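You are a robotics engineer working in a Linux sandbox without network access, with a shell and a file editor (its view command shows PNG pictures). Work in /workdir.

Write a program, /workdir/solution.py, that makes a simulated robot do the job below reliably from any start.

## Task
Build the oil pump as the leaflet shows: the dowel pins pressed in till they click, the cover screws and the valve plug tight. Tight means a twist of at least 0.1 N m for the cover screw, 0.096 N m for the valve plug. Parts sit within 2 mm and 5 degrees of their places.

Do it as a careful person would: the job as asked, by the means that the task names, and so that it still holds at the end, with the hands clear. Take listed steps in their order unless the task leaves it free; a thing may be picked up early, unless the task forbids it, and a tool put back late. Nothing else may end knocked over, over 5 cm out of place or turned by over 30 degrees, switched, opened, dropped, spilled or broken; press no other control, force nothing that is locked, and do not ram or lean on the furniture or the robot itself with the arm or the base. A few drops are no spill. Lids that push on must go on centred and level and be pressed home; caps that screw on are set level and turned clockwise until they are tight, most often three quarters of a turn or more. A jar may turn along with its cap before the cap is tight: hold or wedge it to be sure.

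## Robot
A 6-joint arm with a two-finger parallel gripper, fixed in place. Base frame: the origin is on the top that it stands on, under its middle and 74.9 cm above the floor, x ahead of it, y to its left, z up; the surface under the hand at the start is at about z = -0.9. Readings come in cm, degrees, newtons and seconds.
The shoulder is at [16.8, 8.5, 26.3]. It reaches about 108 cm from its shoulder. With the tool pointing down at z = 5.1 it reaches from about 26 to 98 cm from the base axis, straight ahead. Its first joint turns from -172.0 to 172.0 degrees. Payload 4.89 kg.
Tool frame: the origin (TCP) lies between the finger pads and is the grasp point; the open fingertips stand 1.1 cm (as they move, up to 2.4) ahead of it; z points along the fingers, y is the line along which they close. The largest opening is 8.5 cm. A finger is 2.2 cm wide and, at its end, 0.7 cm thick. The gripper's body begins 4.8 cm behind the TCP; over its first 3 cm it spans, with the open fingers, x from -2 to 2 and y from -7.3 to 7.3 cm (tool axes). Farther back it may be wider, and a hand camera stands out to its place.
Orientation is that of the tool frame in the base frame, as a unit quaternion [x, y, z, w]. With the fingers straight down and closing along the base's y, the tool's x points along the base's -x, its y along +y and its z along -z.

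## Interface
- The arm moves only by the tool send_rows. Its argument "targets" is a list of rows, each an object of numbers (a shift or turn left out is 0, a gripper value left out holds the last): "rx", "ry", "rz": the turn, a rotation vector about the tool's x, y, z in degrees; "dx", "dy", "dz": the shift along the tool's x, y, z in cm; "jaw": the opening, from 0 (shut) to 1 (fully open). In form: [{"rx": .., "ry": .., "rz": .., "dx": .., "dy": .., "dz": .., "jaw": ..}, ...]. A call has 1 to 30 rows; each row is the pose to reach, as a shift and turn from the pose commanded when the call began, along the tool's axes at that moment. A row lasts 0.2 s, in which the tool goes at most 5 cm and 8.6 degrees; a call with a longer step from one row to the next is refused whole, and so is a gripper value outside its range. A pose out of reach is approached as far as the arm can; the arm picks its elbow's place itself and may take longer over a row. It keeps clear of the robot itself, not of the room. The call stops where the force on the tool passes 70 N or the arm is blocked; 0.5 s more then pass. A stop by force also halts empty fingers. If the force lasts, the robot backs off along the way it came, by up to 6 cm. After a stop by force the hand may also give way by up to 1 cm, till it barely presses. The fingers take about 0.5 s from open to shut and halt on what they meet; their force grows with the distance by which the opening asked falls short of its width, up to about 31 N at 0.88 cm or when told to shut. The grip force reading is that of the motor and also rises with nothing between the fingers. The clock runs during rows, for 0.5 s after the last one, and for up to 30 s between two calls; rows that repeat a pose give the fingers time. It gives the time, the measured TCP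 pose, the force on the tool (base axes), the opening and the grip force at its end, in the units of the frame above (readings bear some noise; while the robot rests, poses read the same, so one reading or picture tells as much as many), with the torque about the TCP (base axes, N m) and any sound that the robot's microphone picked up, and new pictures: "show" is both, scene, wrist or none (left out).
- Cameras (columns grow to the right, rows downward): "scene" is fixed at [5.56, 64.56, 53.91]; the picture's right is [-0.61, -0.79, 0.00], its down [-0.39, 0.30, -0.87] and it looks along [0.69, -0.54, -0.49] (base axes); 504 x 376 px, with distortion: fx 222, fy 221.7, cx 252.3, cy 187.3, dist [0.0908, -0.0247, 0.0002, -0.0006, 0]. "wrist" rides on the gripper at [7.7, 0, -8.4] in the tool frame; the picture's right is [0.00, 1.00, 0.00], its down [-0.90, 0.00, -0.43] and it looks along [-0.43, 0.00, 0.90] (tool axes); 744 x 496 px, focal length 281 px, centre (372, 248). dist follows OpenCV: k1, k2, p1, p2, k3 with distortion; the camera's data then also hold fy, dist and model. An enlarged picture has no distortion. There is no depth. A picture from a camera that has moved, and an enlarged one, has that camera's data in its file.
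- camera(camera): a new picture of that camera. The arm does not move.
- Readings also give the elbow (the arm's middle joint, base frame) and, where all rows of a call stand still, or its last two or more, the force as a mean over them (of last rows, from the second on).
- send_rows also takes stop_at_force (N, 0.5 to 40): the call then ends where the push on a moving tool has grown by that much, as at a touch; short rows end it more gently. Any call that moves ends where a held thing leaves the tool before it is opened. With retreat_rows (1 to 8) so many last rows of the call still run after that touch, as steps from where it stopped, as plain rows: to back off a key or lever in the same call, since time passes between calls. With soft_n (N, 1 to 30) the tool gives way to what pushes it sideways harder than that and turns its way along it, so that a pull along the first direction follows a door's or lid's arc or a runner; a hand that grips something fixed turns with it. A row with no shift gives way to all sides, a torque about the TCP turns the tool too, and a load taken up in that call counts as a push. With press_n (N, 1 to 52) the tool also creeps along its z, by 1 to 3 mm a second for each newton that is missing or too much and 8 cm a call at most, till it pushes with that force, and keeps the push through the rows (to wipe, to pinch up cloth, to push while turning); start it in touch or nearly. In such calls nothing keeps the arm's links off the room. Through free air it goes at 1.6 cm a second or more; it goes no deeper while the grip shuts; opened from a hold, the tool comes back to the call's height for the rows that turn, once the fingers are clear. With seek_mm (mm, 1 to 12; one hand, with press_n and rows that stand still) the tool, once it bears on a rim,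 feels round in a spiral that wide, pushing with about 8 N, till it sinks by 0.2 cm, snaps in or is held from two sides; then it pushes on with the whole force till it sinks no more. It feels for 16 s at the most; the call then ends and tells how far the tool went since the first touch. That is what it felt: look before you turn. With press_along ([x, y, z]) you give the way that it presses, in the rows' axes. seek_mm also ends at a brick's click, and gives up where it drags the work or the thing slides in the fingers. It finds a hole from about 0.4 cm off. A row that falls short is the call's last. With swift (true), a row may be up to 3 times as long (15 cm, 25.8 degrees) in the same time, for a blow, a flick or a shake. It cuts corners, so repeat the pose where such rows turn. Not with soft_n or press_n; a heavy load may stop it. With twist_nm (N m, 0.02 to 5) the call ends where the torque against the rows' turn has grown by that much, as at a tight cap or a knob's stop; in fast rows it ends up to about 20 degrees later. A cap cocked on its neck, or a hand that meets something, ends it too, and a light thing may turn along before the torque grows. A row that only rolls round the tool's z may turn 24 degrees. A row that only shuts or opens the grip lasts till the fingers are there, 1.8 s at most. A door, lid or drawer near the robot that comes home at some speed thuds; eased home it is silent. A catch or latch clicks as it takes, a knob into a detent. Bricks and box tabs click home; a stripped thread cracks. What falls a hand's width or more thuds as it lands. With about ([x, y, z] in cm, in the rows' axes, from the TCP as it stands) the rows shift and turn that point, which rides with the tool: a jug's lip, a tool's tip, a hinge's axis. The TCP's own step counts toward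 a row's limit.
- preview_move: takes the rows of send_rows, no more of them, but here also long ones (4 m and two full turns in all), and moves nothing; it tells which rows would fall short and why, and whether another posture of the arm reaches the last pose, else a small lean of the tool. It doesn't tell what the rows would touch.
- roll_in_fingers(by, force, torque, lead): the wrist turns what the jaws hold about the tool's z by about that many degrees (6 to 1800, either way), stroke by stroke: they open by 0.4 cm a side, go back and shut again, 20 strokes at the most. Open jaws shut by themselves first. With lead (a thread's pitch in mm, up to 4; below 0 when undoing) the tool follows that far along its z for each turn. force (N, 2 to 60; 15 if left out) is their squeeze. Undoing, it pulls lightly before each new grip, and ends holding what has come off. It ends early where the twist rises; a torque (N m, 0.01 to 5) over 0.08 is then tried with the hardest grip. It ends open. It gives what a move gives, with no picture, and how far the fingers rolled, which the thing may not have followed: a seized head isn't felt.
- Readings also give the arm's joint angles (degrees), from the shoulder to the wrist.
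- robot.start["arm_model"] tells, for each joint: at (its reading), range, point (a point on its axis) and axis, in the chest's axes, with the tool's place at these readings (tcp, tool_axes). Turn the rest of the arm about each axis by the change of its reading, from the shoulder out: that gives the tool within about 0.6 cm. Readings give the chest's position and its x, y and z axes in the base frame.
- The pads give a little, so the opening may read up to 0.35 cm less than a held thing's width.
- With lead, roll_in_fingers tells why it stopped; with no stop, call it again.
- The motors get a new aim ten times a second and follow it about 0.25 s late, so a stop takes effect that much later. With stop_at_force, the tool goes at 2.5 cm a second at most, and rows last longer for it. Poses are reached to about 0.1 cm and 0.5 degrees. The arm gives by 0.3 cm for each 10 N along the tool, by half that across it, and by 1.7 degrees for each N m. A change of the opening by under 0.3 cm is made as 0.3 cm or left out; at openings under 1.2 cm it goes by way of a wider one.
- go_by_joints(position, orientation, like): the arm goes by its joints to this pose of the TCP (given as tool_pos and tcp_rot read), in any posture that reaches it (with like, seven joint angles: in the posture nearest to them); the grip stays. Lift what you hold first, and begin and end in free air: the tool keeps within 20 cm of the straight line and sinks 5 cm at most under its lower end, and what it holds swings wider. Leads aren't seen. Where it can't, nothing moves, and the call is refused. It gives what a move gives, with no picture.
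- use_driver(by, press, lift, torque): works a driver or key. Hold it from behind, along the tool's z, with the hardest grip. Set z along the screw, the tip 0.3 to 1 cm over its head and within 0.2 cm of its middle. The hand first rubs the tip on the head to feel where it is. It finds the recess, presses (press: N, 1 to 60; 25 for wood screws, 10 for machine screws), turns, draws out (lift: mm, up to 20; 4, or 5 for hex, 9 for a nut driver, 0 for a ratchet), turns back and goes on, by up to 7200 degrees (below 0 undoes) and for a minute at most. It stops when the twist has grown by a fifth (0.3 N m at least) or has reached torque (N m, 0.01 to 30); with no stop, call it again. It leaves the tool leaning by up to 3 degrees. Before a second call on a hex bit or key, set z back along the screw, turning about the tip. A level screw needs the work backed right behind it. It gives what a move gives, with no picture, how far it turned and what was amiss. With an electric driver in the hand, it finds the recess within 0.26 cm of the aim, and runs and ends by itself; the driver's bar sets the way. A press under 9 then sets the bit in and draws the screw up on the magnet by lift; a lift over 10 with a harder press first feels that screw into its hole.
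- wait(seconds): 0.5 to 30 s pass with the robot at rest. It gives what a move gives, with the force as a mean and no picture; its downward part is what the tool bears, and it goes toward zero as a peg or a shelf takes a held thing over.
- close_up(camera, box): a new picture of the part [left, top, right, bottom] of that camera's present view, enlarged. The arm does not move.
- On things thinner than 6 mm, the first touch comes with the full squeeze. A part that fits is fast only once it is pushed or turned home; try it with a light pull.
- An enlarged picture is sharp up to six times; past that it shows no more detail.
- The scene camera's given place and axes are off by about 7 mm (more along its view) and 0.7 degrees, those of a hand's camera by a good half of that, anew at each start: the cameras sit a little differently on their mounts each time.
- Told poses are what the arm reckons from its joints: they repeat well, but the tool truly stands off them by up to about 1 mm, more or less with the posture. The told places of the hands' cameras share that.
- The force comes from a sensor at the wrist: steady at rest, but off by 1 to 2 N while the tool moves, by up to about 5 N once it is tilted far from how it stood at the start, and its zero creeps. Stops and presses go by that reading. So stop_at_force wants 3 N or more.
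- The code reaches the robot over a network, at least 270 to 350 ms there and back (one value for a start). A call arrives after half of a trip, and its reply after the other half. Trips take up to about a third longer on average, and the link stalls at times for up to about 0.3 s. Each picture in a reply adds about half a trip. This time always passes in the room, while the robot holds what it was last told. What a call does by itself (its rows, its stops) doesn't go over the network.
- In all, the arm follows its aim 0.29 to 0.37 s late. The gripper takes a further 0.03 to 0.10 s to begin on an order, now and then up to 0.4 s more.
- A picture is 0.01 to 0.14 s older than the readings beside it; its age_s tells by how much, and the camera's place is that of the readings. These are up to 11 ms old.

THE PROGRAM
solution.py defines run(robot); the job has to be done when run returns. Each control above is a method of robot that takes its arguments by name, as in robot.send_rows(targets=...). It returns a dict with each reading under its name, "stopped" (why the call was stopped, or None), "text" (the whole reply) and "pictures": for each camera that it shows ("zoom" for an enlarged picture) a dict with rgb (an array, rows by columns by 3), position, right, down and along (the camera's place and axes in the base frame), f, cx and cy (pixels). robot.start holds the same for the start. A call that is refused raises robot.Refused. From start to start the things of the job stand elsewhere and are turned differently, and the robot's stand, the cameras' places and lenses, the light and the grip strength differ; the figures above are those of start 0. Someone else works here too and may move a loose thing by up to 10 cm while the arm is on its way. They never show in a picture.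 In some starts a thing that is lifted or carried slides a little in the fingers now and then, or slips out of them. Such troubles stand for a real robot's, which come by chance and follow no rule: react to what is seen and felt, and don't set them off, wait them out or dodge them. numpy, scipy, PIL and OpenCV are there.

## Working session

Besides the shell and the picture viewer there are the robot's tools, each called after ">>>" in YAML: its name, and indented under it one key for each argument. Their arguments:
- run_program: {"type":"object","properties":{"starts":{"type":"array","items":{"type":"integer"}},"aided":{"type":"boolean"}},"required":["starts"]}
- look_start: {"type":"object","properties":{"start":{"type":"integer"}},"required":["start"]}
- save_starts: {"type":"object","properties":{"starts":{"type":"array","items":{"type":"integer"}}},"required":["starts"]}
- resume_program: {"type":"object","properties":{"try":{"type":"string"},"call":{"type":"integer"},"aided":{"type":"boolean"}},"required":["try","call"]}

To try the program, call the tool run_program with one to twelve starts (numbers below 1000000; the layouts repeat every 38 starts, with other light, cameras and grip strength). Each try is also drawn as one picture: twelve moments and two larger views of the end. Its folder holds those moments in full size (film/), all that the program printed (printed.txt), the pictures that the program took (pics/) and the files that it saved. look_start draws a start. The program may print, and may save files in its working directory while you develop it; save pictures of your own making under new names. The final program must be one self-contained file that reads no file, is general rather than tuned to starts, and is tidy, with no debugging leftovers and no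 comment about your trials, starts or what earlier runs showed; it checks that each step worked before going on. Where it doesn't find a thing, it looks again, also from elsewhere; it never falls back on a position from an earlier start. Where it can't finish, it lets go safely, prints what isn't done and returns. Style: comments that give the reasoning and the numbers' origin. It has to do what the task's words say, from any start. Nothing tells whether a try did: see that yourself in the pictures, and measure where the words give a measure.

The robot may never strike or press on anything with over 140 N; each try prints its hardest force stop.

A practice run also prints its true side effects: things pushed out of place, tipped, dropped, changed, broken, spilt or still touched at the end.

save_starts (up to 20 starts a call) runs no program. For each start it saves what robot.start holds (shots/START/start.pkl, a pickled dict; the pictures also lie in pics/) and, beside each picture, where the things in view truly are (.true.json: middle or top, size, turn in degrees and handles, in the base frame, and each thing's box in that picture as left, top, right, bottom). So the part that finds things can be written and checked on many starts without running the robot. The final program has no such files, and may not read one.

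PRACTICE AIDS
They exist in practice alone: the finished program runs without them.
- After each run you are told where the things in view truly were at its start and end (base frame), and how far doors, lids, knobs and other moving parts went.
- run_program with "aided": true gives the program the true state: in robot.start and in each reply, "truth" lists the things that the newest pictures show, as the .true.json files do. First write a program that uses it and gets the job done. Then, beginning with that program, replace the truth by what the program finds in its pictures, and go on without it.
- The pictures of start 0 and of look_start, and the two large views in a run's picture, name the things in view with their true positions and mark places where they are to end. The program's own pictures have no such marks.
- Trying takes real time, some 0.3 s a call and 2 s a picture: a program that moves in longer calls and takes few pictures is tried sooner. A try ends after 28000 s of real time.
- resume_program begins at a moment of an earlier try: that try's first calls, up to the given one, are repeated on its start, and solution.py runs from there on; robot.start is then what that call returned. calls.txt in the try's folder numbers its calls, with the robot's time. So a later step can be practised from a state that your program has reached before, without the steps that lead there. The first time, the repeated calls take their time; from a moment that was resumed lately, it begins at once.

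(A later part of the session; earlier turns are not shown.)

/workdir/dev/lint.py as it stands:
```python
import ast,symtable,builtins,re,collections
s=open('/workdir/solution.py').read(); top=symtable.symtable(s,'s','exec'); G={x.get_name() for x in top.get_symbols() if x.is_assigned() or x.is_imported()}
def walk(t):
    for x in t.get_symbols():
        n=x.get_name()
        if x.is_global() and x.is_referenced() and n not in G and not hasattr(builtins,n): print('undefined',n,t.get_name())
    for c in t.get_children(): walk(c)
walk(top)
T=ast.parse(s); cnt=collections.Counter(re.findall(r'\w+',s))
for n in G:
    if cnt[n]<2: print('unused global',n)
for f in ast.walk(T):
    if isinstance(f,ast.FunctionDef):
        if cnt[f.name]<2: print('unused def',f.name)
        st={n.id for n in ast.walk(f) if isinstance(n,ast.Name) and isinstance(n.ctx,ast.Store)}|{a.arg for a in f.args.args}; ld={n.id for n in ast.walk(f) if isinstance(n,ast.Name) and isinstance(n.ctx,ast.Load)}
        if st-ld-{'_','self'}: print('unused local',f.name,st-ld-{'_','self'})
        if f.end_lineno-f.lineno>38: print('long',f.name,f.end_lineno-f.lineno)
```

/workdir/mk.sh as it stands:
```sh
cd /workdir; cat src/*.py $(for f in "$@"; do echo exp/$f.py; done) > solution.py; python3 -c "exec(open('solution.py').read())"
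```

```bash
cd /workdir && cat src/50_scout.py src/52_match.py
```

```text
# ------------------------------------------------------------------------------------------------
# Carrying the camera about
# ------------------------------------------------------------------------------------------------

@functools.lru_cache(maxsize=None)
def cameras_round_origin(distance, slant):
    """Camera poses that face the origin from up to slant off the plumb line, in all rolls."""
    sights = [(0, 0)] + list(itertools.product(range(0, 360, 30), slant * np.array([0.35, 0.7, 1])))
    return np.array([turn(UP, azimuth) @ turn(Y, zenith) @ shift(z=distance) @ turn(X, 180)
                     @ turn(UP, roll) for azimuth, zenith in sights for roll in range(0, 360, 30)])


class Rover:
    """Takes the hand from place to place over the bench, and takes the pictures."""

    def __init__(self, arm, bench):
        self.arm, self.bench = arm, bench
        self.mount = np.eye(4)  # how the camera truly sits, against its told pose
        self.lens = arm.robot.start["pictures"]["wrist"]
        self.hold = None

    def load(self):
        hold = self.hold
        return [carried(hold.inner, hold.thing.kind.shape.corners[::3])] if hold else []

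    def terrain(self, room):
        return self.bench.terrain(room, [self.hold.thing] if self.hold else [])

    def headroom(self, poses, opening=0.0):
        """How far each pose is above the least height for travelling."""
        opening = self.arm.opening if self.hold else opening
        return self.terrain(TRAVEL_ROOM).clearance(poses, opening, self.load()) - TRAVEL_HEIGHT

    def travel(self, goal, opening=0.0):
        """Goes there clear of everything. Empty jaws take the opening; shut, they hide least."""
        arm = self.arm
        arm.ease_off()
        terrain, widest = self.terrain(TRAVEL_ROOM), max(arm.opening, opening)
        sunk = -terrain.gap(carried(arm.aim, fingertips(arm.opening)))
        if sunk > 0 and not self.hold:  # the jaws must not shut again on what they have let go
            arm.lift(sunk + 0.5)
        for stops in [goal], [upright(arm.aim), upright(goal), goal]:
            legs = [route(a, b, terrain, widest, self.load())
                    for a, b in zip([arm.aim] + stops, stops)]
            if all(legs) and arm.would_reach(sum(legs, [])):
                return arm.glide(sum(legs, []), None if self.hold else opening)
        raise NoWay("there is no free way to a pose")

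    def approach(self, goal, opening=0.0):
        """Travels to over the goal and feels its way down, as something may have been put there."""
        headroom = self.headroom(goal, opening)[0]
        if np.isinf(headroom):
            raise NoWay("a pose is out of reach")
        nearly_there = apart(self.arm.aim, goal) < 1.5 and turned_by(self.arm.aim, goal) < 8
        if not (self.hold and nearly_there):
            self.travel(raised(goal, max(0.5, -headroom)), opening)
        if self.arm.feel(goal, 6, step=1.0):
            raise Setback("the hand met something on its way down")

    def view(self, picture):
        hand = [prism(outline, (low - 0.05, high + 0.05))
                for outline, low, high in hand_parts(self.arm.opening)[:-2]]
        return View(picture, self.mount, [carried(self.arm.pose, part) for part in hand])

    def mask_load(self, view):
        for solid in self.hold.thing.kind.shape.solids if self.hold else []:
            view.paint(view.usable, carried(self.arm.pose @ self.hold.inner, 1.04 * solid), 0)

    def wide_view(self):
        return self.view(self.arm.call("camera", camera="wrist")["pictures"]["wrist"])

    def enlarged(self, box):
        reply = self.arm.call("close_up", camera="wrist", box=[int(side) for side in box])
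        return reply["pictures"]["zoom"]

    def close_view(self, target, width):
        """A picture of so many cm round the target; more than six times enlarged is no sharper."""
        whole = np.array(self.lens["rgb"].shape[1::-1])
        local = carried(inverse(self.arm.pose @ CAMERA @ self.mount), target)
        size = whole * np.clip(self.lens["f"] * width / local[2] / whole[0], 1 / 6, 1)
        corner = (whole - size) / 2 + self.lens["f"] * local[:2] / local[2]
        corner = np.clip(corner, 0, whole - size)
        return self.view(self.enlarged([*corner, *(corner + size)]))

    def sharp_view(self):
        """The two thirds of the picture that the hand leaves free, pieced together at three times
        the size."""
        height, width = self.lens["rgb"].shape[:2]
        focal, centre = 3 * self.lens["f"], 3 * np.array([self.lens["cx"], self.lens["cy"]])
        rgb = np.zeros((2 * height, 3 * width, 3), np.uint8)
        for left, top in itertools.product((0, width, 2 * width), (0, height)):
            corner = np.array([left, top])
            box = np.r_[np.floor(corner / 3), np.ceil((corner + (width, height)) / 3)]
            tile = self.enlarged(box)
            scale = focal / tile["f"]
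            offset = centre - corner - 0.5 - scale * (np.array([tile["cx"], tile["cy"]]) - 0.5)
            piece = cv2.warpAffine(np.float32(tile["rgb"]), np.c_[scale * np.eye(2), offset],
                                   (width, height), borderMode=cv2.BORDER_REPLICATE)
            if left or top:  # each piece is exposed by itself, so it is matched to its neighbour
                seam = (rgb[top - 1, left:left + width], piece[0]) if top else (
                    rgb[:height, left - 1], piece[:, 0])
                piece *= np.median((seam[0] + 1.0) / (seam[1] + 1))
            rgb[top:top + height, left:left + width] = np.minimum(piece + 0.5, 255)
        return self.view(tile | {"rgb": rgb, "f": focal, "cx": centre[0], "cy": centre[1]})

    def views_of(self, target, size, count=3, distance=22.0, earlier=(), without=(), aside=0.0,
                 slant=40):
        """Pictures of a thing of this radius from directions that nothing blocks, up to slant off
        the plumb line and 40 degrees apart if that can be had.

        The camera aims low, so that the thing shows above the fingertips; with aside it also aims
        so many degrees to one side, and takes a new roll."""
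        cameras = np.vstack([cameras_round_origin(distance + more, slant) for more in (0, 4, 10)])
        poses = (frame(target) @ cameras @ turn(X, -min(heading((distance, size)), 16))
                 @ turn(Y, aside) @ inverse(CAMERA))
        poses = poses[axis_of(poses)[:, 2] < -0.6]
        poses = poses[self.headroom(poses) > 0]
        eyes = place_of(poses @ CAMERA)
        sights = unit(eyes - target)
        spots = target + np.c_[circle(min(size, 0.7), count=6), np.full(6, 0.15)]
        rays = spots[:, None] + sights[:, None, None] * np.geomspace(0.3, distance, 30)[:, None]
        hidden = (self.bench.terrain(0, without).gap(rays) < 0).mean(1)
        drawback = 500 * hidden + 12 * length(eyes - target)  # as degrees of joint travel
        views = list(earlier)
        for _ in range(min(count + 12, len(poses))):
            steps = np.abs(joints_for(poses) - np.nan_to_num(joints_for(self.arm.aim)))
            cost = drawback + (steps * (2, 2, 1.5, 1, 1, 1)).max(1)
            for view in views:
                spread = np.degrees(np.arccos(np.clip(sights @ unit(view.eye - target), -1, 1)))
                cost += 8 * np.maximum(40 - spread, 0)
                if aside:
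                    cost += 150 * (poses[:, :3, 1] @ view.pose[:3, 0])
            drawback[cost.argmin()] = np.inf
            try:
                self.travel(poses[cost.argmin()])
            except NoWay:
                continue
            views.append(self.close_view(target, 3 * size + 3))
            self.mask_load(views[-1])
            if len(views) == len(earlier) + count:
                break
        if len(views) == len(earlier):
            raise Setback("the camera cannot be brought near")
        return views

    def overlook(self, position, target, yaws):
        """Holds the camera high over position, or as near to it as the arm gets, with the target in
        the middle of the picture's free part, which is 13 degrees off the fingers' direction."""
        offset = (position - SHOULDER) * (1, 1, 0)
        easiest = position - offset + 55 * unit(offset)
        now = np.nan_to_num(joints_for(self.arm.aim))
        for share, rise in itertools.product((0, 0.2, 0.4, 0.6, 0.8, 1), (0, 4, 8, 12)):
            eye = position + share * (easiest - position) + rise * UP
            sight = unit(target - eye)
            swing = turn(unit(np.cross(-UP, sight)), angle_between(-UP, sight))
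            hands = np.array([hand_down((0, 0, 0), yaw, 13) for yaw in yaws])
            poses = frame(eye) @ swing @ hands @ frame(-place_of(CAMERA))
            for pose in sorted(poses[self.headroom(poses) > 0],
                               key=lambda pose: np.abs(joints_for(pose) - now).max()):
                with suppress(NoWay):
                    return self.travel(pose)
        raise Setback("the camera cannot be brought over the bench")


# ------------------------------------------------------------------------------------------------
# Recognising things
# ------------------------------------------------------------------------------------------------

# Close pictures show about 0.6 to 0.9 of a true thing's edges, and up to 0.4 of a wrong one's.
# Bare wood and the bench's stains stay under FAINT.
SURE, LIKELY, FAINT = 0.55, 0.42, 0.25


def best_of(fits):
    return max(fits, key=lambda fit: fit[0])


def search_scale(kind):
    """Pixels per cm at which a kind is searched for: it is then some 35 pixels across."""
    return float(np.clip(17 / kind.shape.size, 4.5, 15))


@functools.lru_cache(maxsize=None)
def attitudes_of(kind, tilts):
    """Rotations that cover these tilts in steps of three pixels, each with the height at which the
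    thing's origin then is over what it rests on."""
    def angles(span, radius):
        count = round(np.radians(span) * radius * search_scale(kind) / 3)
        return np.linspace(0, span, max(1, count), endpoint=False)

    shape, rotations = kind.shape, []
    for tilt in tilts:
        spins = angles(kind.period, shape.girth * (0.6 if tilt % 180 else 1))
        yaws = angles(0 if tilt % 180 == 0 else 180 if kind.flips and tilt == 90 else 360,
                      shape.size)
        rotations += [turn(UP, yaw) @ turn(Y, tilt) @ turn(UP, spin)
                      for spin in spins for yaw in yaws]
    return [(rotation, -carried(rotation, shape.corners)[:, 2].min()) for rotation in rotations]


def freedom_of(kind):
    return LEVEL_FREEDOM if not kind.grips else FULL_FREEDOM if kind.period else ROUND_FREEDOM


def best_fit(kind, views, spot, reach, grounds, tilts=None, least=0.0):
    """The (agreement, pose) of a kind that rests on one of these heights within reach of the spot.
    What scores under least in the coarse search is not looked at closely."""
    attitudes = attitudes_of(kind, tilts or kind.tilts)
    middle = np.mean(grounds) + np.mean([height for _, height in attitudes])
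    attitudes = [(rotation, np.add(grounds, height - middle)) for rotation, height in attitudes]
    scale, origin = search_scale(kind), shift(spot[0], spot[1], middle)
    found = search(kind.shape, views, origin, reach, scale, attitudes, keep=4)
    fits, ranges = [(0.0, found[0][1])], np.geomspace(2 / scale, 0.04, 5)
    for score, pose in found:
        if score > max(least, 0.85 * found[0][0]):
            pose = refine(kind.shape, views, pose, freedom_of(kind), ranges)
            fits.append((agreement(kind.shape, views, pose), pose))
    return best_of(fits)


def block_near(kind, views, centre, reach):
    """The (agreement, pose) of a wooden block within reach of a level frame on the bench."""
    spins = [(turn(UP, yaw), [0.0]) for yaw in range(0, min(kind.period, 180), 5)]
    _, rough = search(kind.shape, views, centre, reach, 2, spins)[0]
    return best_fit(kind, views, place_of(rough), 3, [place_of(centre)[2]])


def seated_fit(kind, shape, views, pose):
    """The (agreement, pose) of a part that is at the pose or stands up to 2 cm proud of it."""
    spins = [(rotation, np.arange(-0.6, 2.01, 0.1)) for rotation, _ in attitudes_of(kind, (0,))]
    found = search(shape, views, pose, 0.4, 2 * search_scale(kind), spins, keep=2)
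    poses = [refine(shape, views, start, freedom_of(kind), stiffness=5)
             for start in (pose, *(start for _, start in found))]
    return best_of((agreement(shape, views, pose), pose) for pose in poses)


def slid_poses(kind, view, tool, inner):
    """A coarse search for a held thing among the slides and swivels that the pads allow."""
    def steps(reach, size):
        return np.arange(-(reach // size), reach // size + 1) * size

    shape, scale = kind.shape, min(30, 3.5 * search_scale(kind))
    plane = frame(place_of(tool @ inner), view.pose[:3, :3])
    facing = TopView(view, plane, 2 * shape.size + 2, scale)
    responses, found = facing.responses(), []
    sight = place_of(inner - CAMERA) * (1, 0, 1)  # along it, a slide shows only as a change of size
    reach, swing = 0.7 + 0.25 * shape.size, 45 / shape.size
    slides = np.array([frame(across * np.cross(Y, unit(sight)) + along * unit(sight))
                       for across in steps(reach, 2 / scale)
                       for along in steps(reach, 2 / scale * length(sight) / shape.size)])
    for swivel, spin in itertools.product(
            steps(swing, np.degrees(2.5 / scale / shape.size)),
            steps(min(kind.period / 2, swing), np.degrees(3 / scale / shape.girth))):
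        turned = frame(place_of(inner), (turn(Y, swivel) @ inner @ turn(UP, spin))[:3, :3])
        points, ways, weights = shape.template(tool @ turned, view.eye)
        poses = tool @ slides @ turned
        pixels, directions = facing.strokes(poses, points, ways)
        columns, rows = np.moveaxis(np.clip(np.rint(pixels).astype(int), 0, 2 * facing.half), -1, 0)
        shown = np.maximum(facing.usable[rows, columns] @ weights, 0.5 * weights.sum())
        scores = responses[directions, rows, columns] @ weights / shown
        scores = scores - 0.03 * length(place_of(slides))
        found += [(scores[k], poses[k]) for k in np.argsort(scores)[-5:]]
    return [pose for _, pose in distinct(found, 12, 0.3, 15 / shape.size)]


def in_fingers(kind, view, tool, inner):
    """The (agreement, pose) of a held thing. Of two fits that are about as good, the one that has
    slid less is taken."""
    def merit(fit):
        slid = 0.1 * apart(fit[1], was) + 0.004 * angle_between(axis_of(fit[1]), axis_of(was))
        return fit[0] - slid + 0.03 * (slid < 0.03)

    was, (x, y, z) = tool @ inner, inner[:3, :3]  # the tool's axes in the thing's frame
    play = np.array([np.r_[y, 0 * y], np.r_[0 * x, x], np.r_[0 * z, z]]
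                    + [FULL_FREEDOM[2]] * bool(kind.period))
    poses = [refine(kind.shape, [view], pose, play, np.geomspace(0.2, 0.05, 8), stiffness=2)
             for pose in slid_poses(kind, view, tool, inner)]
    poses += [moved(was, 0.1 * way) for way in (0 * X, *view.pose[:3, :2].T, *-view.pose[:3, :2].T)]
    poses = [refine(kind.shape, [view], pose, freedom_of(kind), stiffness=ONE_VIEW)
             for pose in poses]
    return max(((agreement(kind.shape, [view], pose), pose) for pose in poses), key=merit)


def rests_on(terrain, kind, pose):
    """Whether a pose is possible: neither sunk into what is there nor hovering over it."""
    corners = carried(pose, kind.shape.corners)
    core = corners + 0.3 * (corners.mean(0) - corners) * (1, 1, 0)
    sunk = -np.percentile(core[:, 2] - terrain.height(core), 10)
    return sunk < 0.35 and terrain.gap(corners) < 0.6


def in_sight(view, points, terrain):
    """Which of the points the picture shows, with nothing known in between."""
    ways = unit(view.eye - points)
    seen = view.shows(points)
    for along in np.geomspace(0.25, 30, 18):
        ahead = points + along * ways
        seen &= ahead[..., 2] > terrain.height(ahead)
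    return seen


def views_on(views, spot, terrain, count=4):
    """The views that show a spot best: unhindered, large and from different directions."""
    around = spot + np.c_[np.vstack([circle(0.3, count=4), circle(0.7, count=8)]), np.zeros(12)]
    in_the_open = terrain.gap(spot[None]) > 0
    around = around[around[:, 2] > terrain.height(around)] if in_the_open else spot[None]
    shares = np.array([in_sight(view, np.vstack([around, spot]), terrain).mean() for view in views])
    merits = {view: 2 * share + 0.4 * np.log(view.scale_at(spot))
              for view, share in zip(views, shares) if share > 0.6 * shares.max()}
    chosen = []
    while merits and len(chosen) < count:
        chosen.append(max(merits, key=lambda view: merits[view] + min(
            [angle_between(view.eye - spot, other.eye - spot) for other in chosen] + [45]) / 60))
        del merits[chosen[-1]]
    return chosen


def strange_spots(views, bench, centre, reach):
    """Places within reach (x, y) of a level frame where the views show edges of all directions that
    belong to no known thing, the most striking first."""
    terrain, points = bench.terrain(0), grid(centre, reach, 0.25)
    points[..., 2] = terrain.height(points) + 0.6
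    total = count = 0
    for view in views:
        scale = view.focal / (view.eye[2] - bench.floor)
        known = np.zeros(view.usable.shape, np.uint8)
        for thing in bench.things:
            edges = carried(thing.pose, thing.kind.shape.edges(thing.pose, view.eye)[0])
            for pixel in view.project(edges[view.shows(edges)]):
                cv2.circle(known, np.rint(pixel).astype(int), round(0.2 * scale), 1, -1)
            if thing.kind is LEAFLET or (thing.kind.grips and not thing.fitted):
                for solid in thing.solids():
                    view.paint(known, solid, 1)
        field = edge_field(view.rgb, view.usable > known, max(0.9, scale / 25))
        # Over a window of a small part's size, edges of one direction add up; others cancel out.
        layers = np.float32(np.dstack([np.abs(field), field.real, field.imag]))
        for window in 1.3, 1.0:
            layers = cv2.blur(layers, (round(window * scale),) * 2)
        size, real, imaginary = cv2.split(layers)
        seen = in_sight(view, points, terrain)
        total += seen * np.sqrt(view.sample(size - np.hypot(real, imaginary), points).clip(0))
        count += seen
    score = ndimage.gaussian_filter(total / (count + 0.5), 1) ** 2
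    score -= np.median(score[count > 0])  # what the camera's grain gives everywhere
    score[length((points - place_of(bench.pump))[..., :2]) < 2.3] = 0  # the ports in the pocket
    return [points[spot] for spot in peaks(score, 13, 0.05, 0.11)]


def tint_of(views, pose):
    """How much bluer than red the middle of a thing is, as a logarithm."""
    points = carried(pose, np.outer(np.linspace(-0.6, 0.8, 15), UP))[None]
    red, _, blue = np.median(np.vstack([view.sample(view.rgb, points)[0] for view in views]), 0) + 5
    return np.log(blue / red)
```

```bash
cd /workdir && cat src/55_survey.py
```

```text
# ------------------------------------------------------------------------------------------------
# Finding things
# ------------------------------------------------------------------------------------------------

def is_blue(rgb):
    red, green, blue = np.moveaxis(rgb, -1, 0)
    return (blue > 1.4 * red + 6) & (blue > 1.15 * green)


def is_red(rgb):
    red, green, blue = np.moveaxis(rgb, -1, 0)
    return (red > 1.7 * green + 6) & (green < 1.45 * blue + 10)


def peaks(values, spacing, least, ridge=np.inf):
    """The (row, column) of each local maximum over least, the highest first. A ridge may be several
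    peaks that have run together, so there places are given all over it."""
    summits = (values == ndimage.maximum_filter(values, spacing)) & (values > least)
    spots = np.argwhere(summits | (values > ridge))
    found = []
    for spot in sorted(map(tuple, spots), key=lambda spot: -values[spot]):
        if all(length(np.subtract(spot, other)) > spacing / 2 for other in found):
            found.append(spot)
    return found


def patches(views, z, has_colour, width):
    """Places on a level where the views agree on a patch of a colour about so wide. What has that
    colour at another height, like the leaflet's drawings, falls elsewhere in each view."""
    tops = [TopView(view, shift(45, 0, z), (65, 100), 2) for view in views]
    votes = sum(has_colour(top.rgb) & top.usable for top in tops)
    share = (votes / np.maximum(sum(top.usable for top in tops), 2)) ** 2
    share = ndimage.gaussian_filter(share, 0.6 * width)
    return [tops[0].points[spot] for spot in peaks(share, int(2 * width), 0.04)]


def leaflet_in(views, side):
    """The leaflet's likeliest pose on the +y side of a level frame: the one whose outline, 42 by
    30 cm, has bright paper inside and something darker outside."""
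    sheet = turn(X, 90 - LEAFLET_LEAN) @ shift(y=15)
    rim = np.vstack([np.linspace(a, b, 10)[1:-1] for a, b in
                     zip(rectangle(2, 2), np.roll(rectangle(2, 2), 1, 0))])
    inside, outside = (carried(sheet, np.c_[rim * (21 + by, 15 + by), 0 * rim[:, 0]])
                       for by in (-1.3, 1.3))
    places = np.array([shift(x, y) for x in np.arange(-30, 40, 1.25)
                       for y in np.arange(10, 55, 1.25)])
    papers = [np.log(np.float32(ndimage.grey_closing(view.rgb.min(2), 9)) + 15) for view in views]
    best = []
    for yaw in range(-45, 46, 3):
        poses, score = side @ places @ turn(UP, yaw), 0
        for view, paper in zip(views, papers):
            within, without = carried(poses, inside), carried(poses, outside)
            contrast = view.sample(paper, within) - view.sample(paper, without)
            score += (np.tanh(3 * contrast) * view.shows(within) * view.shows(without)).mean(1)
        best.append((score.max(), poses[score.argmax()]))
    return best_of(best)[1]


def is_under(spot, things):
    """Whether a loose part among the things accounts for the spot."""
    return any(thing.covers(spot, 0.4) for thing in things if thing.kind.grips and not thing.fitted)


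class Scout:
    """Finds the things on the bench and keeps the bench's list of them up to date."""

    def __init__(self, rover):
        self.rover, self.bench = rover, rover.bench
        self.bench_tint = 0.0
        self.driver_yaw = 0.0  # as it stood at first, and is to stand at the end

    @property
    def work_area(self):
        return self.bench.pump @ shift(5, 0, -PUMP_HEIGHT)

    def survey(self):
        """Works its way down: each step finds the things that the next must keep clear of."""
        views = self.find_pump() + self.find_leaflet()
        self.bench.unseen = 11.0  # the screwdriver in its stand
        self.calibrate()
        sharp = self.overview(1)
        red, _, blue = np.median([view.rgb[::20, ::20] for view in sharp], (0, 1, 2)) + 5
        self.bench_tint = np.log(blue / red)
        self.find_fixtures(sharp, views)
        self.bench.unseen = 7.0  # the inner rotor on end; this stays, as parts may be moved
        self.sort_out(sharp, self.work_area, (55, 36))

    def find_pump(self):
        """Looks out for the blue base plate and checks each such patch against the pump's edges."""
        wide, ahead = [], heading(place_of(self.rover.arm.pose))
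        for radius, azimuths in (52, (0, -25, 25)), (66, (55, 18, -18, -55)), (45, (-100, 100)):
            for azimuth in np.add(ahead, azimuths):
                with suppress(Setback):
                    self.rover.overlook(polar(radius, azimuth, 52), polar(radius + 8, azimuth),
                                        [azimuth + 180])
                    wide.append(self.rover.wide_view())
            for spot in patches(wide, self.bench.floor, is_blue, 12)[:3]:
                with suppress(Setback):
                    guess = frame(spot + (0, 0, PUMP_HEIGHT - 0.5))
                    views = self.rover.views_of(spot, 12, 2, 48.0)
                    spins = [(turn(UP, yaw), [0.0]) for yaw in range(0, 360, 4)]
                    score, pose = search(PUMP.shape, views, guess, 8, 2.5, spins)[0]
                    if score > 0.3:
                        self.bench.add(PUMP, pose)
                        return wide
        raise Setback("the pump body was not found")

    def find_leaflet(self):
        """The leaflet is the one tall thing near. It faces the worker, who reads the plate's label
        from -y, so the other side of the pump is looked at first."""
        for quarter in 0, 90, -90, 180:
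            side = self.bench.pump @ shift(z=-PUMP_HEIGHT) @ turn(UP, quarter)
            views = []
            for x in -12, 22, 5:
                with suppress(Setback):
                    self.rover.overlook(carried(side, (x, -2, 48)), carried(side, (5, 33, 12)),
                                        heading(side[:3, 1]) + np.arange(0, 360, 45))
                    views.append(self.rover.wide_view())
                if len(views) > 1:
                    pose = leaflet_in(views, side)
                    pose = refine(LEAFLET.shape, views, pose, LEVEL_FREEDOM[:3], (1.5, 1, 0.7))
                    if agreement(LEAFLET.shape, views, pose, 0.8) > 0.5:
                        self.bench.add(LEAFLET, pose)
                        return views
        raise Setback("the leaflet was not found")

    def calibrate(self):
        """Fits the camera's mount and the pump's pose together, to pictures that differ in
        direction, distance and roll and that have the pump off their middle."""
        pump, = self.bench.all(PUMP)
        views = []
        for distance, aside in zip((42, 20, 22, 16, 18, 17, 40), (-5, 22, -22, 3, -12, 12, 5)):
            views = self.rover.views_of(carried(pump.pose, (2.5, 0, 0.8)), 6, 1, distance, views,
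                                        aside=aside)
        spins = [(turn(UP, yaw), [0.0]) for yaw in np.arange(-6, 6.1, 1.5)]
        apparent = [search(PUMP_FACE, [view], pump.pose, 2.5, 10, spins)[0][1] for view in views]
        apparent = [refine(PUMP_FACE, [view], pose, LEVEL_FREEDOM, (0.3, 0.2, 0.12))
                    for view, pose in zip(views, apparent)]
        marks = np.array(SCREW_HOLES + DOWEL_HOLES + [VALVE_MOUTH])

        def misses(change):
            pose = nudged(pump.pose, np.r_[0, 0, change[6:]])
            return np.r_[np.ravel([view.project(carried(pose, marks), nudged(view.pose, change))
                                   - view.project(carried(seen, marks))
                                   for view, seen in zip(views, apparent)]), 3 * change[:6]]

        change = least_squares(misses, np.zeros(10), loss="soft_l1", f_scale=2).x
        for view in views:
            view.remount(nudged(self.rover.mount, change))
        pose = refine(PUMP_FACE, views, nudged(pump.pose, np.r_[0, 0, change[6:]]), LEVEL_FREEDOM,
                      (0.1, 0.06, 0.05, 0.04, 0.04, 0.04), stiffness=0.01, with_mount=True)
        if agreement(PUMP_FACE, views, pose) < LIKELY:
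            raise Setback("the pump's edges do not agree between the pictures")
        pump.pose, self.rover.mount = pose, np.linalg.inv(views[0].told) @ views[0].pose
        self.bench.floor = place_of(pose)[2] - PUMP_HEIGHT

    def overview(self, spread):
        """Six sharp pictures from round the work area, so that every nook shows in some of them."""
        area, views = self.work_area, []
        stations = np.array([(-27, -10), (-27, 12), (0, 12), (27, 12), (27, -10), (0, -14)])
        for x, y in spread * stations:
            position, target = carried(area, [(x, y, 44), (0.7 * x, y * (1 - 1 / spread), 0)])
            with suppress(Setback):
                self.rover.overlook(position, target, heading(area[:3, 1]) + np.array([0, 180]))
                views.append(self.rover.sharp_view())
        return views

    def find_fixtures(self, views, wide):
        """Finds the two blocks, the screwdriver in its stand, and the grease tub."""
        floor = self.bench.floor
        for kind in ROTOR_BLOCK, SCREW_BLOCK:
            self.bench.add(kind, block_near(kind, views, self.work_area, (45, 25))[1])
        fits = [best_fit(STAND, views, spot, 3, [floor])  # under the screwdriver's red cap
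                for spot in patches(views, floor + 9.5, is_red, 3)[:8]]
        if not fits:
            raise Setback("the screwdriver was not found")
        self.bench.add(STAND, best_of(fits)[1])
        _, driver = self.driver_in_stand(views)
        self.driver_yaw = heading(self.bench.add(DRIVER, driver).pose[:3, 0])
        for spot in patches(views + wide, floor + 11.5, is_red, 12):  # the tub's red lid
            if all(length((spot - place_of(thing.pose))[:2]) > 15 for thing in self.bench.things):
                self.bench.add(TUB, shift(spot[0], spot[1], floor))

    def driver_in_stand(self, views):
        hole = carried(self.bench.pose_of(STAND), (0, 0, STAND_HEIGHT - STAND_DEPTH))
        return best_fit(DRIVER, views, hole, 1, [hole[2]], (0,))

    def follow_stand(self):
        """Finds the stand anew, as it is loose too, and the screwdriver if that was missing."""
        stand, = self.bench.all(STAND)
        views = self.rover.views_of(place_of(stand.pose), 12, 3, 32.0, without=[stand])
        merit, pose = block_near(STAND, views, stand.pose, 12)
        if merit > agreement(STAND.shape, views, stand.pose):
            stand.pose = pose
        if DRIVER in self.missing():
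            merit, pose = self.driver_in_stand(views)
            if merit > LIKELY:
                self.bench.add(DRIVER, pose)

    def missing(self):
        return [kind for kind, count in WANTED.items() if len(self.bench.all(kind)) < count]

    def recognise(self, kinds, views, spot, reach, terrain, odd=False):
        """The (merit, kind, pose) that fits best near the spot, going by edges and by colour."""
        grounds = terrain.height(spot + np.c_[np.vstack([circle(0.5), circle(1.3)]), np.zeros(80)])
        grounds = np.unique(grounds[grounds <= max(spot[2], grounds.min())].round(1))
        fits = []
        for kind in kinds:
            tilts = kind.odd_tilts if odd else kind.tilts
            within = reach or kind.shape.size + 0.2
            merit, pose = best_fit(kind, views, spot, within, grounds, tilts, FAINT)
            tint = tint_of(views, pose) - self.bench_tint
            off_colour = max(kind.tints[0] - tint, tint - kind.tints[1], 0)
            possible = rests_on(terrain, kind, pose) and not self.bench.is_bare_face(kind, pose)
            fits.append((merit * np.exp(-(off_colour / 0.3) ** 2) * possible, kind, pose))
        return best_of(fits)

    def guess_at(self, views, centre, reach):
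        """What each strange spot may be, the surest first. A spot that looks like nothing is given
        the size of the inner rotor, the largest of the slim parts."""
        terrain, merits = self.bench.terrain(0), {}
        for spot in strange_spots(views, self.bench, centre, reach):
            likely = [guess for guess in merits if merits[guess] > LIKELY]
            if len(merits) == 40 or is_under(spot, likely):
                continue
            if len(best := views_on(views, spot, terrain)) > 1:
                merit, kind, pose = self.recognise(self.missing(), best, spot, None, terrain)
                guess = Thing(kind, pose) if merit > FAINT else Thing(INNER_ROTOR, frame(spot))
                merits[guess] = merit
        return sorted(merits, key=merits.get, reverse=True)

    def sort_out(self, views, centre, reach):
        """Takes a close look at whatever the views show that may be a missing part."""
        in_vain = []
        for guess in self.guess_at(views, centre, reach):
            spot = place_of(guess.pose)
            if not self.missing() or len(in_vain) == 7:
                break
            if is_under(spot, self.bench.things) or any(length(spot - p) < 1.5 for p in in_vain):
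                continue
            with suppress(Setback):
                if not self.examine(spot, guess.kind.shape.size):
                    in_vain.append(spot)

    def examine(self, spot, size):
        """Looks at a spot from close by; gives the missing part that is there, if any."""
        views, terrain = self.rover.views_of(spot, size + 0.5), self.bench.terrain(0)
        fits = [self.recognise(self.missing(), views, spot, None, terrain)]
        if fits[0][0] < SURE:
            fits.append(self.recognise(self.missing(), views, spot, None, terrain, odd=True))
        merit, kind, pose = best_of(fits)
        return self.bench.add(kind, pose) if merit > LIKELY else None

    def look_round(self, spot):
        self.sort_out(self.rover.views_of(spot, 11, 5, 30.0), frame(spot), (16, 16))

    def look_over(self, spread):
        self.sort_out(self.overview(spread), self.work_area, (55 * spread, 36 * spread))

    def find(self, kind, near=None):
        """A loose thing of the kind. If none is known, looks round the place where it was last,
        round the pump and into its shaded corners, where a dark part hardly shows from afar; then
        over the whole bench, and behind the things that may hide it."""
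        pump, blocks = self.bench.pump, self.bench.all(STAND, ROTOR_BLOCK, SCREW_BLOCK)
        looks = [(self.follow_stand,)] if kind is DRIVER else []
        looks += [(self.look_round, near)] if near is not None else []
        looks += [(self.look_round, carried(pump, (2.5, 0, -3)))]
        looks += [(self.examine, carried(pump, (*corner, PLATE_TOP + 0.6)), 1.5)
                  for corner in DUCT_CORNERS]
        looks += [(self.look_over, 1)]
        looks += [(self.look_round, place_of(block.pose)) for block in blocks]
        looks += [(self.look_over, spread) for spread in (1.4, 0.7, 1.2)]
        for look, *where in looks:
            if not self.bench.loose(kind):
                with suppress(Setback):
                    look(*where)
        if not self.bench.loose(kind):
            raise Lost(f"no {kind.name} was found")
        return self.bench.loose(kind)[-1]

    def locate(self, thing):
        """Measures a thing's pose from close by; false if it is no longer there."""
        kind, spot = thing.kind, place_of(thing.pose)
        views = self.rover.views_of(spot, kind.shape.size + 0.5, without=[thing])
        terrain = self.bench.terrain(0, [thing])
        pose = refine(thing.shape, views, thing.pose, freedom_of(kind))
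        fits = [self.recognise([kind], views, spot, 2.0, terrain, odd) for odd in (False, True)]
        if not self.bench.is_bare_face(kind, pose):
            fits.append((agreement(thing.shape, views, pose), pose))
        if kind is DRIVER:
            fits.append(self.driver_in_stand(views))
        merit, *_, pose = best_of(fits)
        if merit > LIKELY:
            thing.pose = pose
        return merit > LIKELY
```

```bash
cd /workdir && bash mk.sh && python3 dev/lint.py; wc -l solution.py; awk 'length>100' solution.py | wc -l; grep -n -E "open\(|pickle|truth|log\(|print\(" solution.py; cp solution.py dev/final_candidate_1.py; rm -rf runs/04[0-3]*/pics; du -sh runs
```

```text
long best 41
long stroke 44
2591 solution.py
0
901:    tints: tuple = (-9, 9)  # the range of log(blue / red) in its colour, against the bench's
1446:    merits = {view: 2 * share + 0.4 * np.log(view.scale_at(spot))
1491:    return np.log(blue / red)
1540:    papers = [np.log(np.float32(ndimage.grey_closing(view.rgb.min(2), 9)) + 15) for view in views]
1576:        self.bench_tint = np.log(blue / red)
2362:                print(f"{name}: {mishap}")
2588:        print("The pump is built.")
2590:        print(f"Stopped, as {reason}. Not done: {', '.join(name for name, _ in steps)}.")
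3.8G	runs
```

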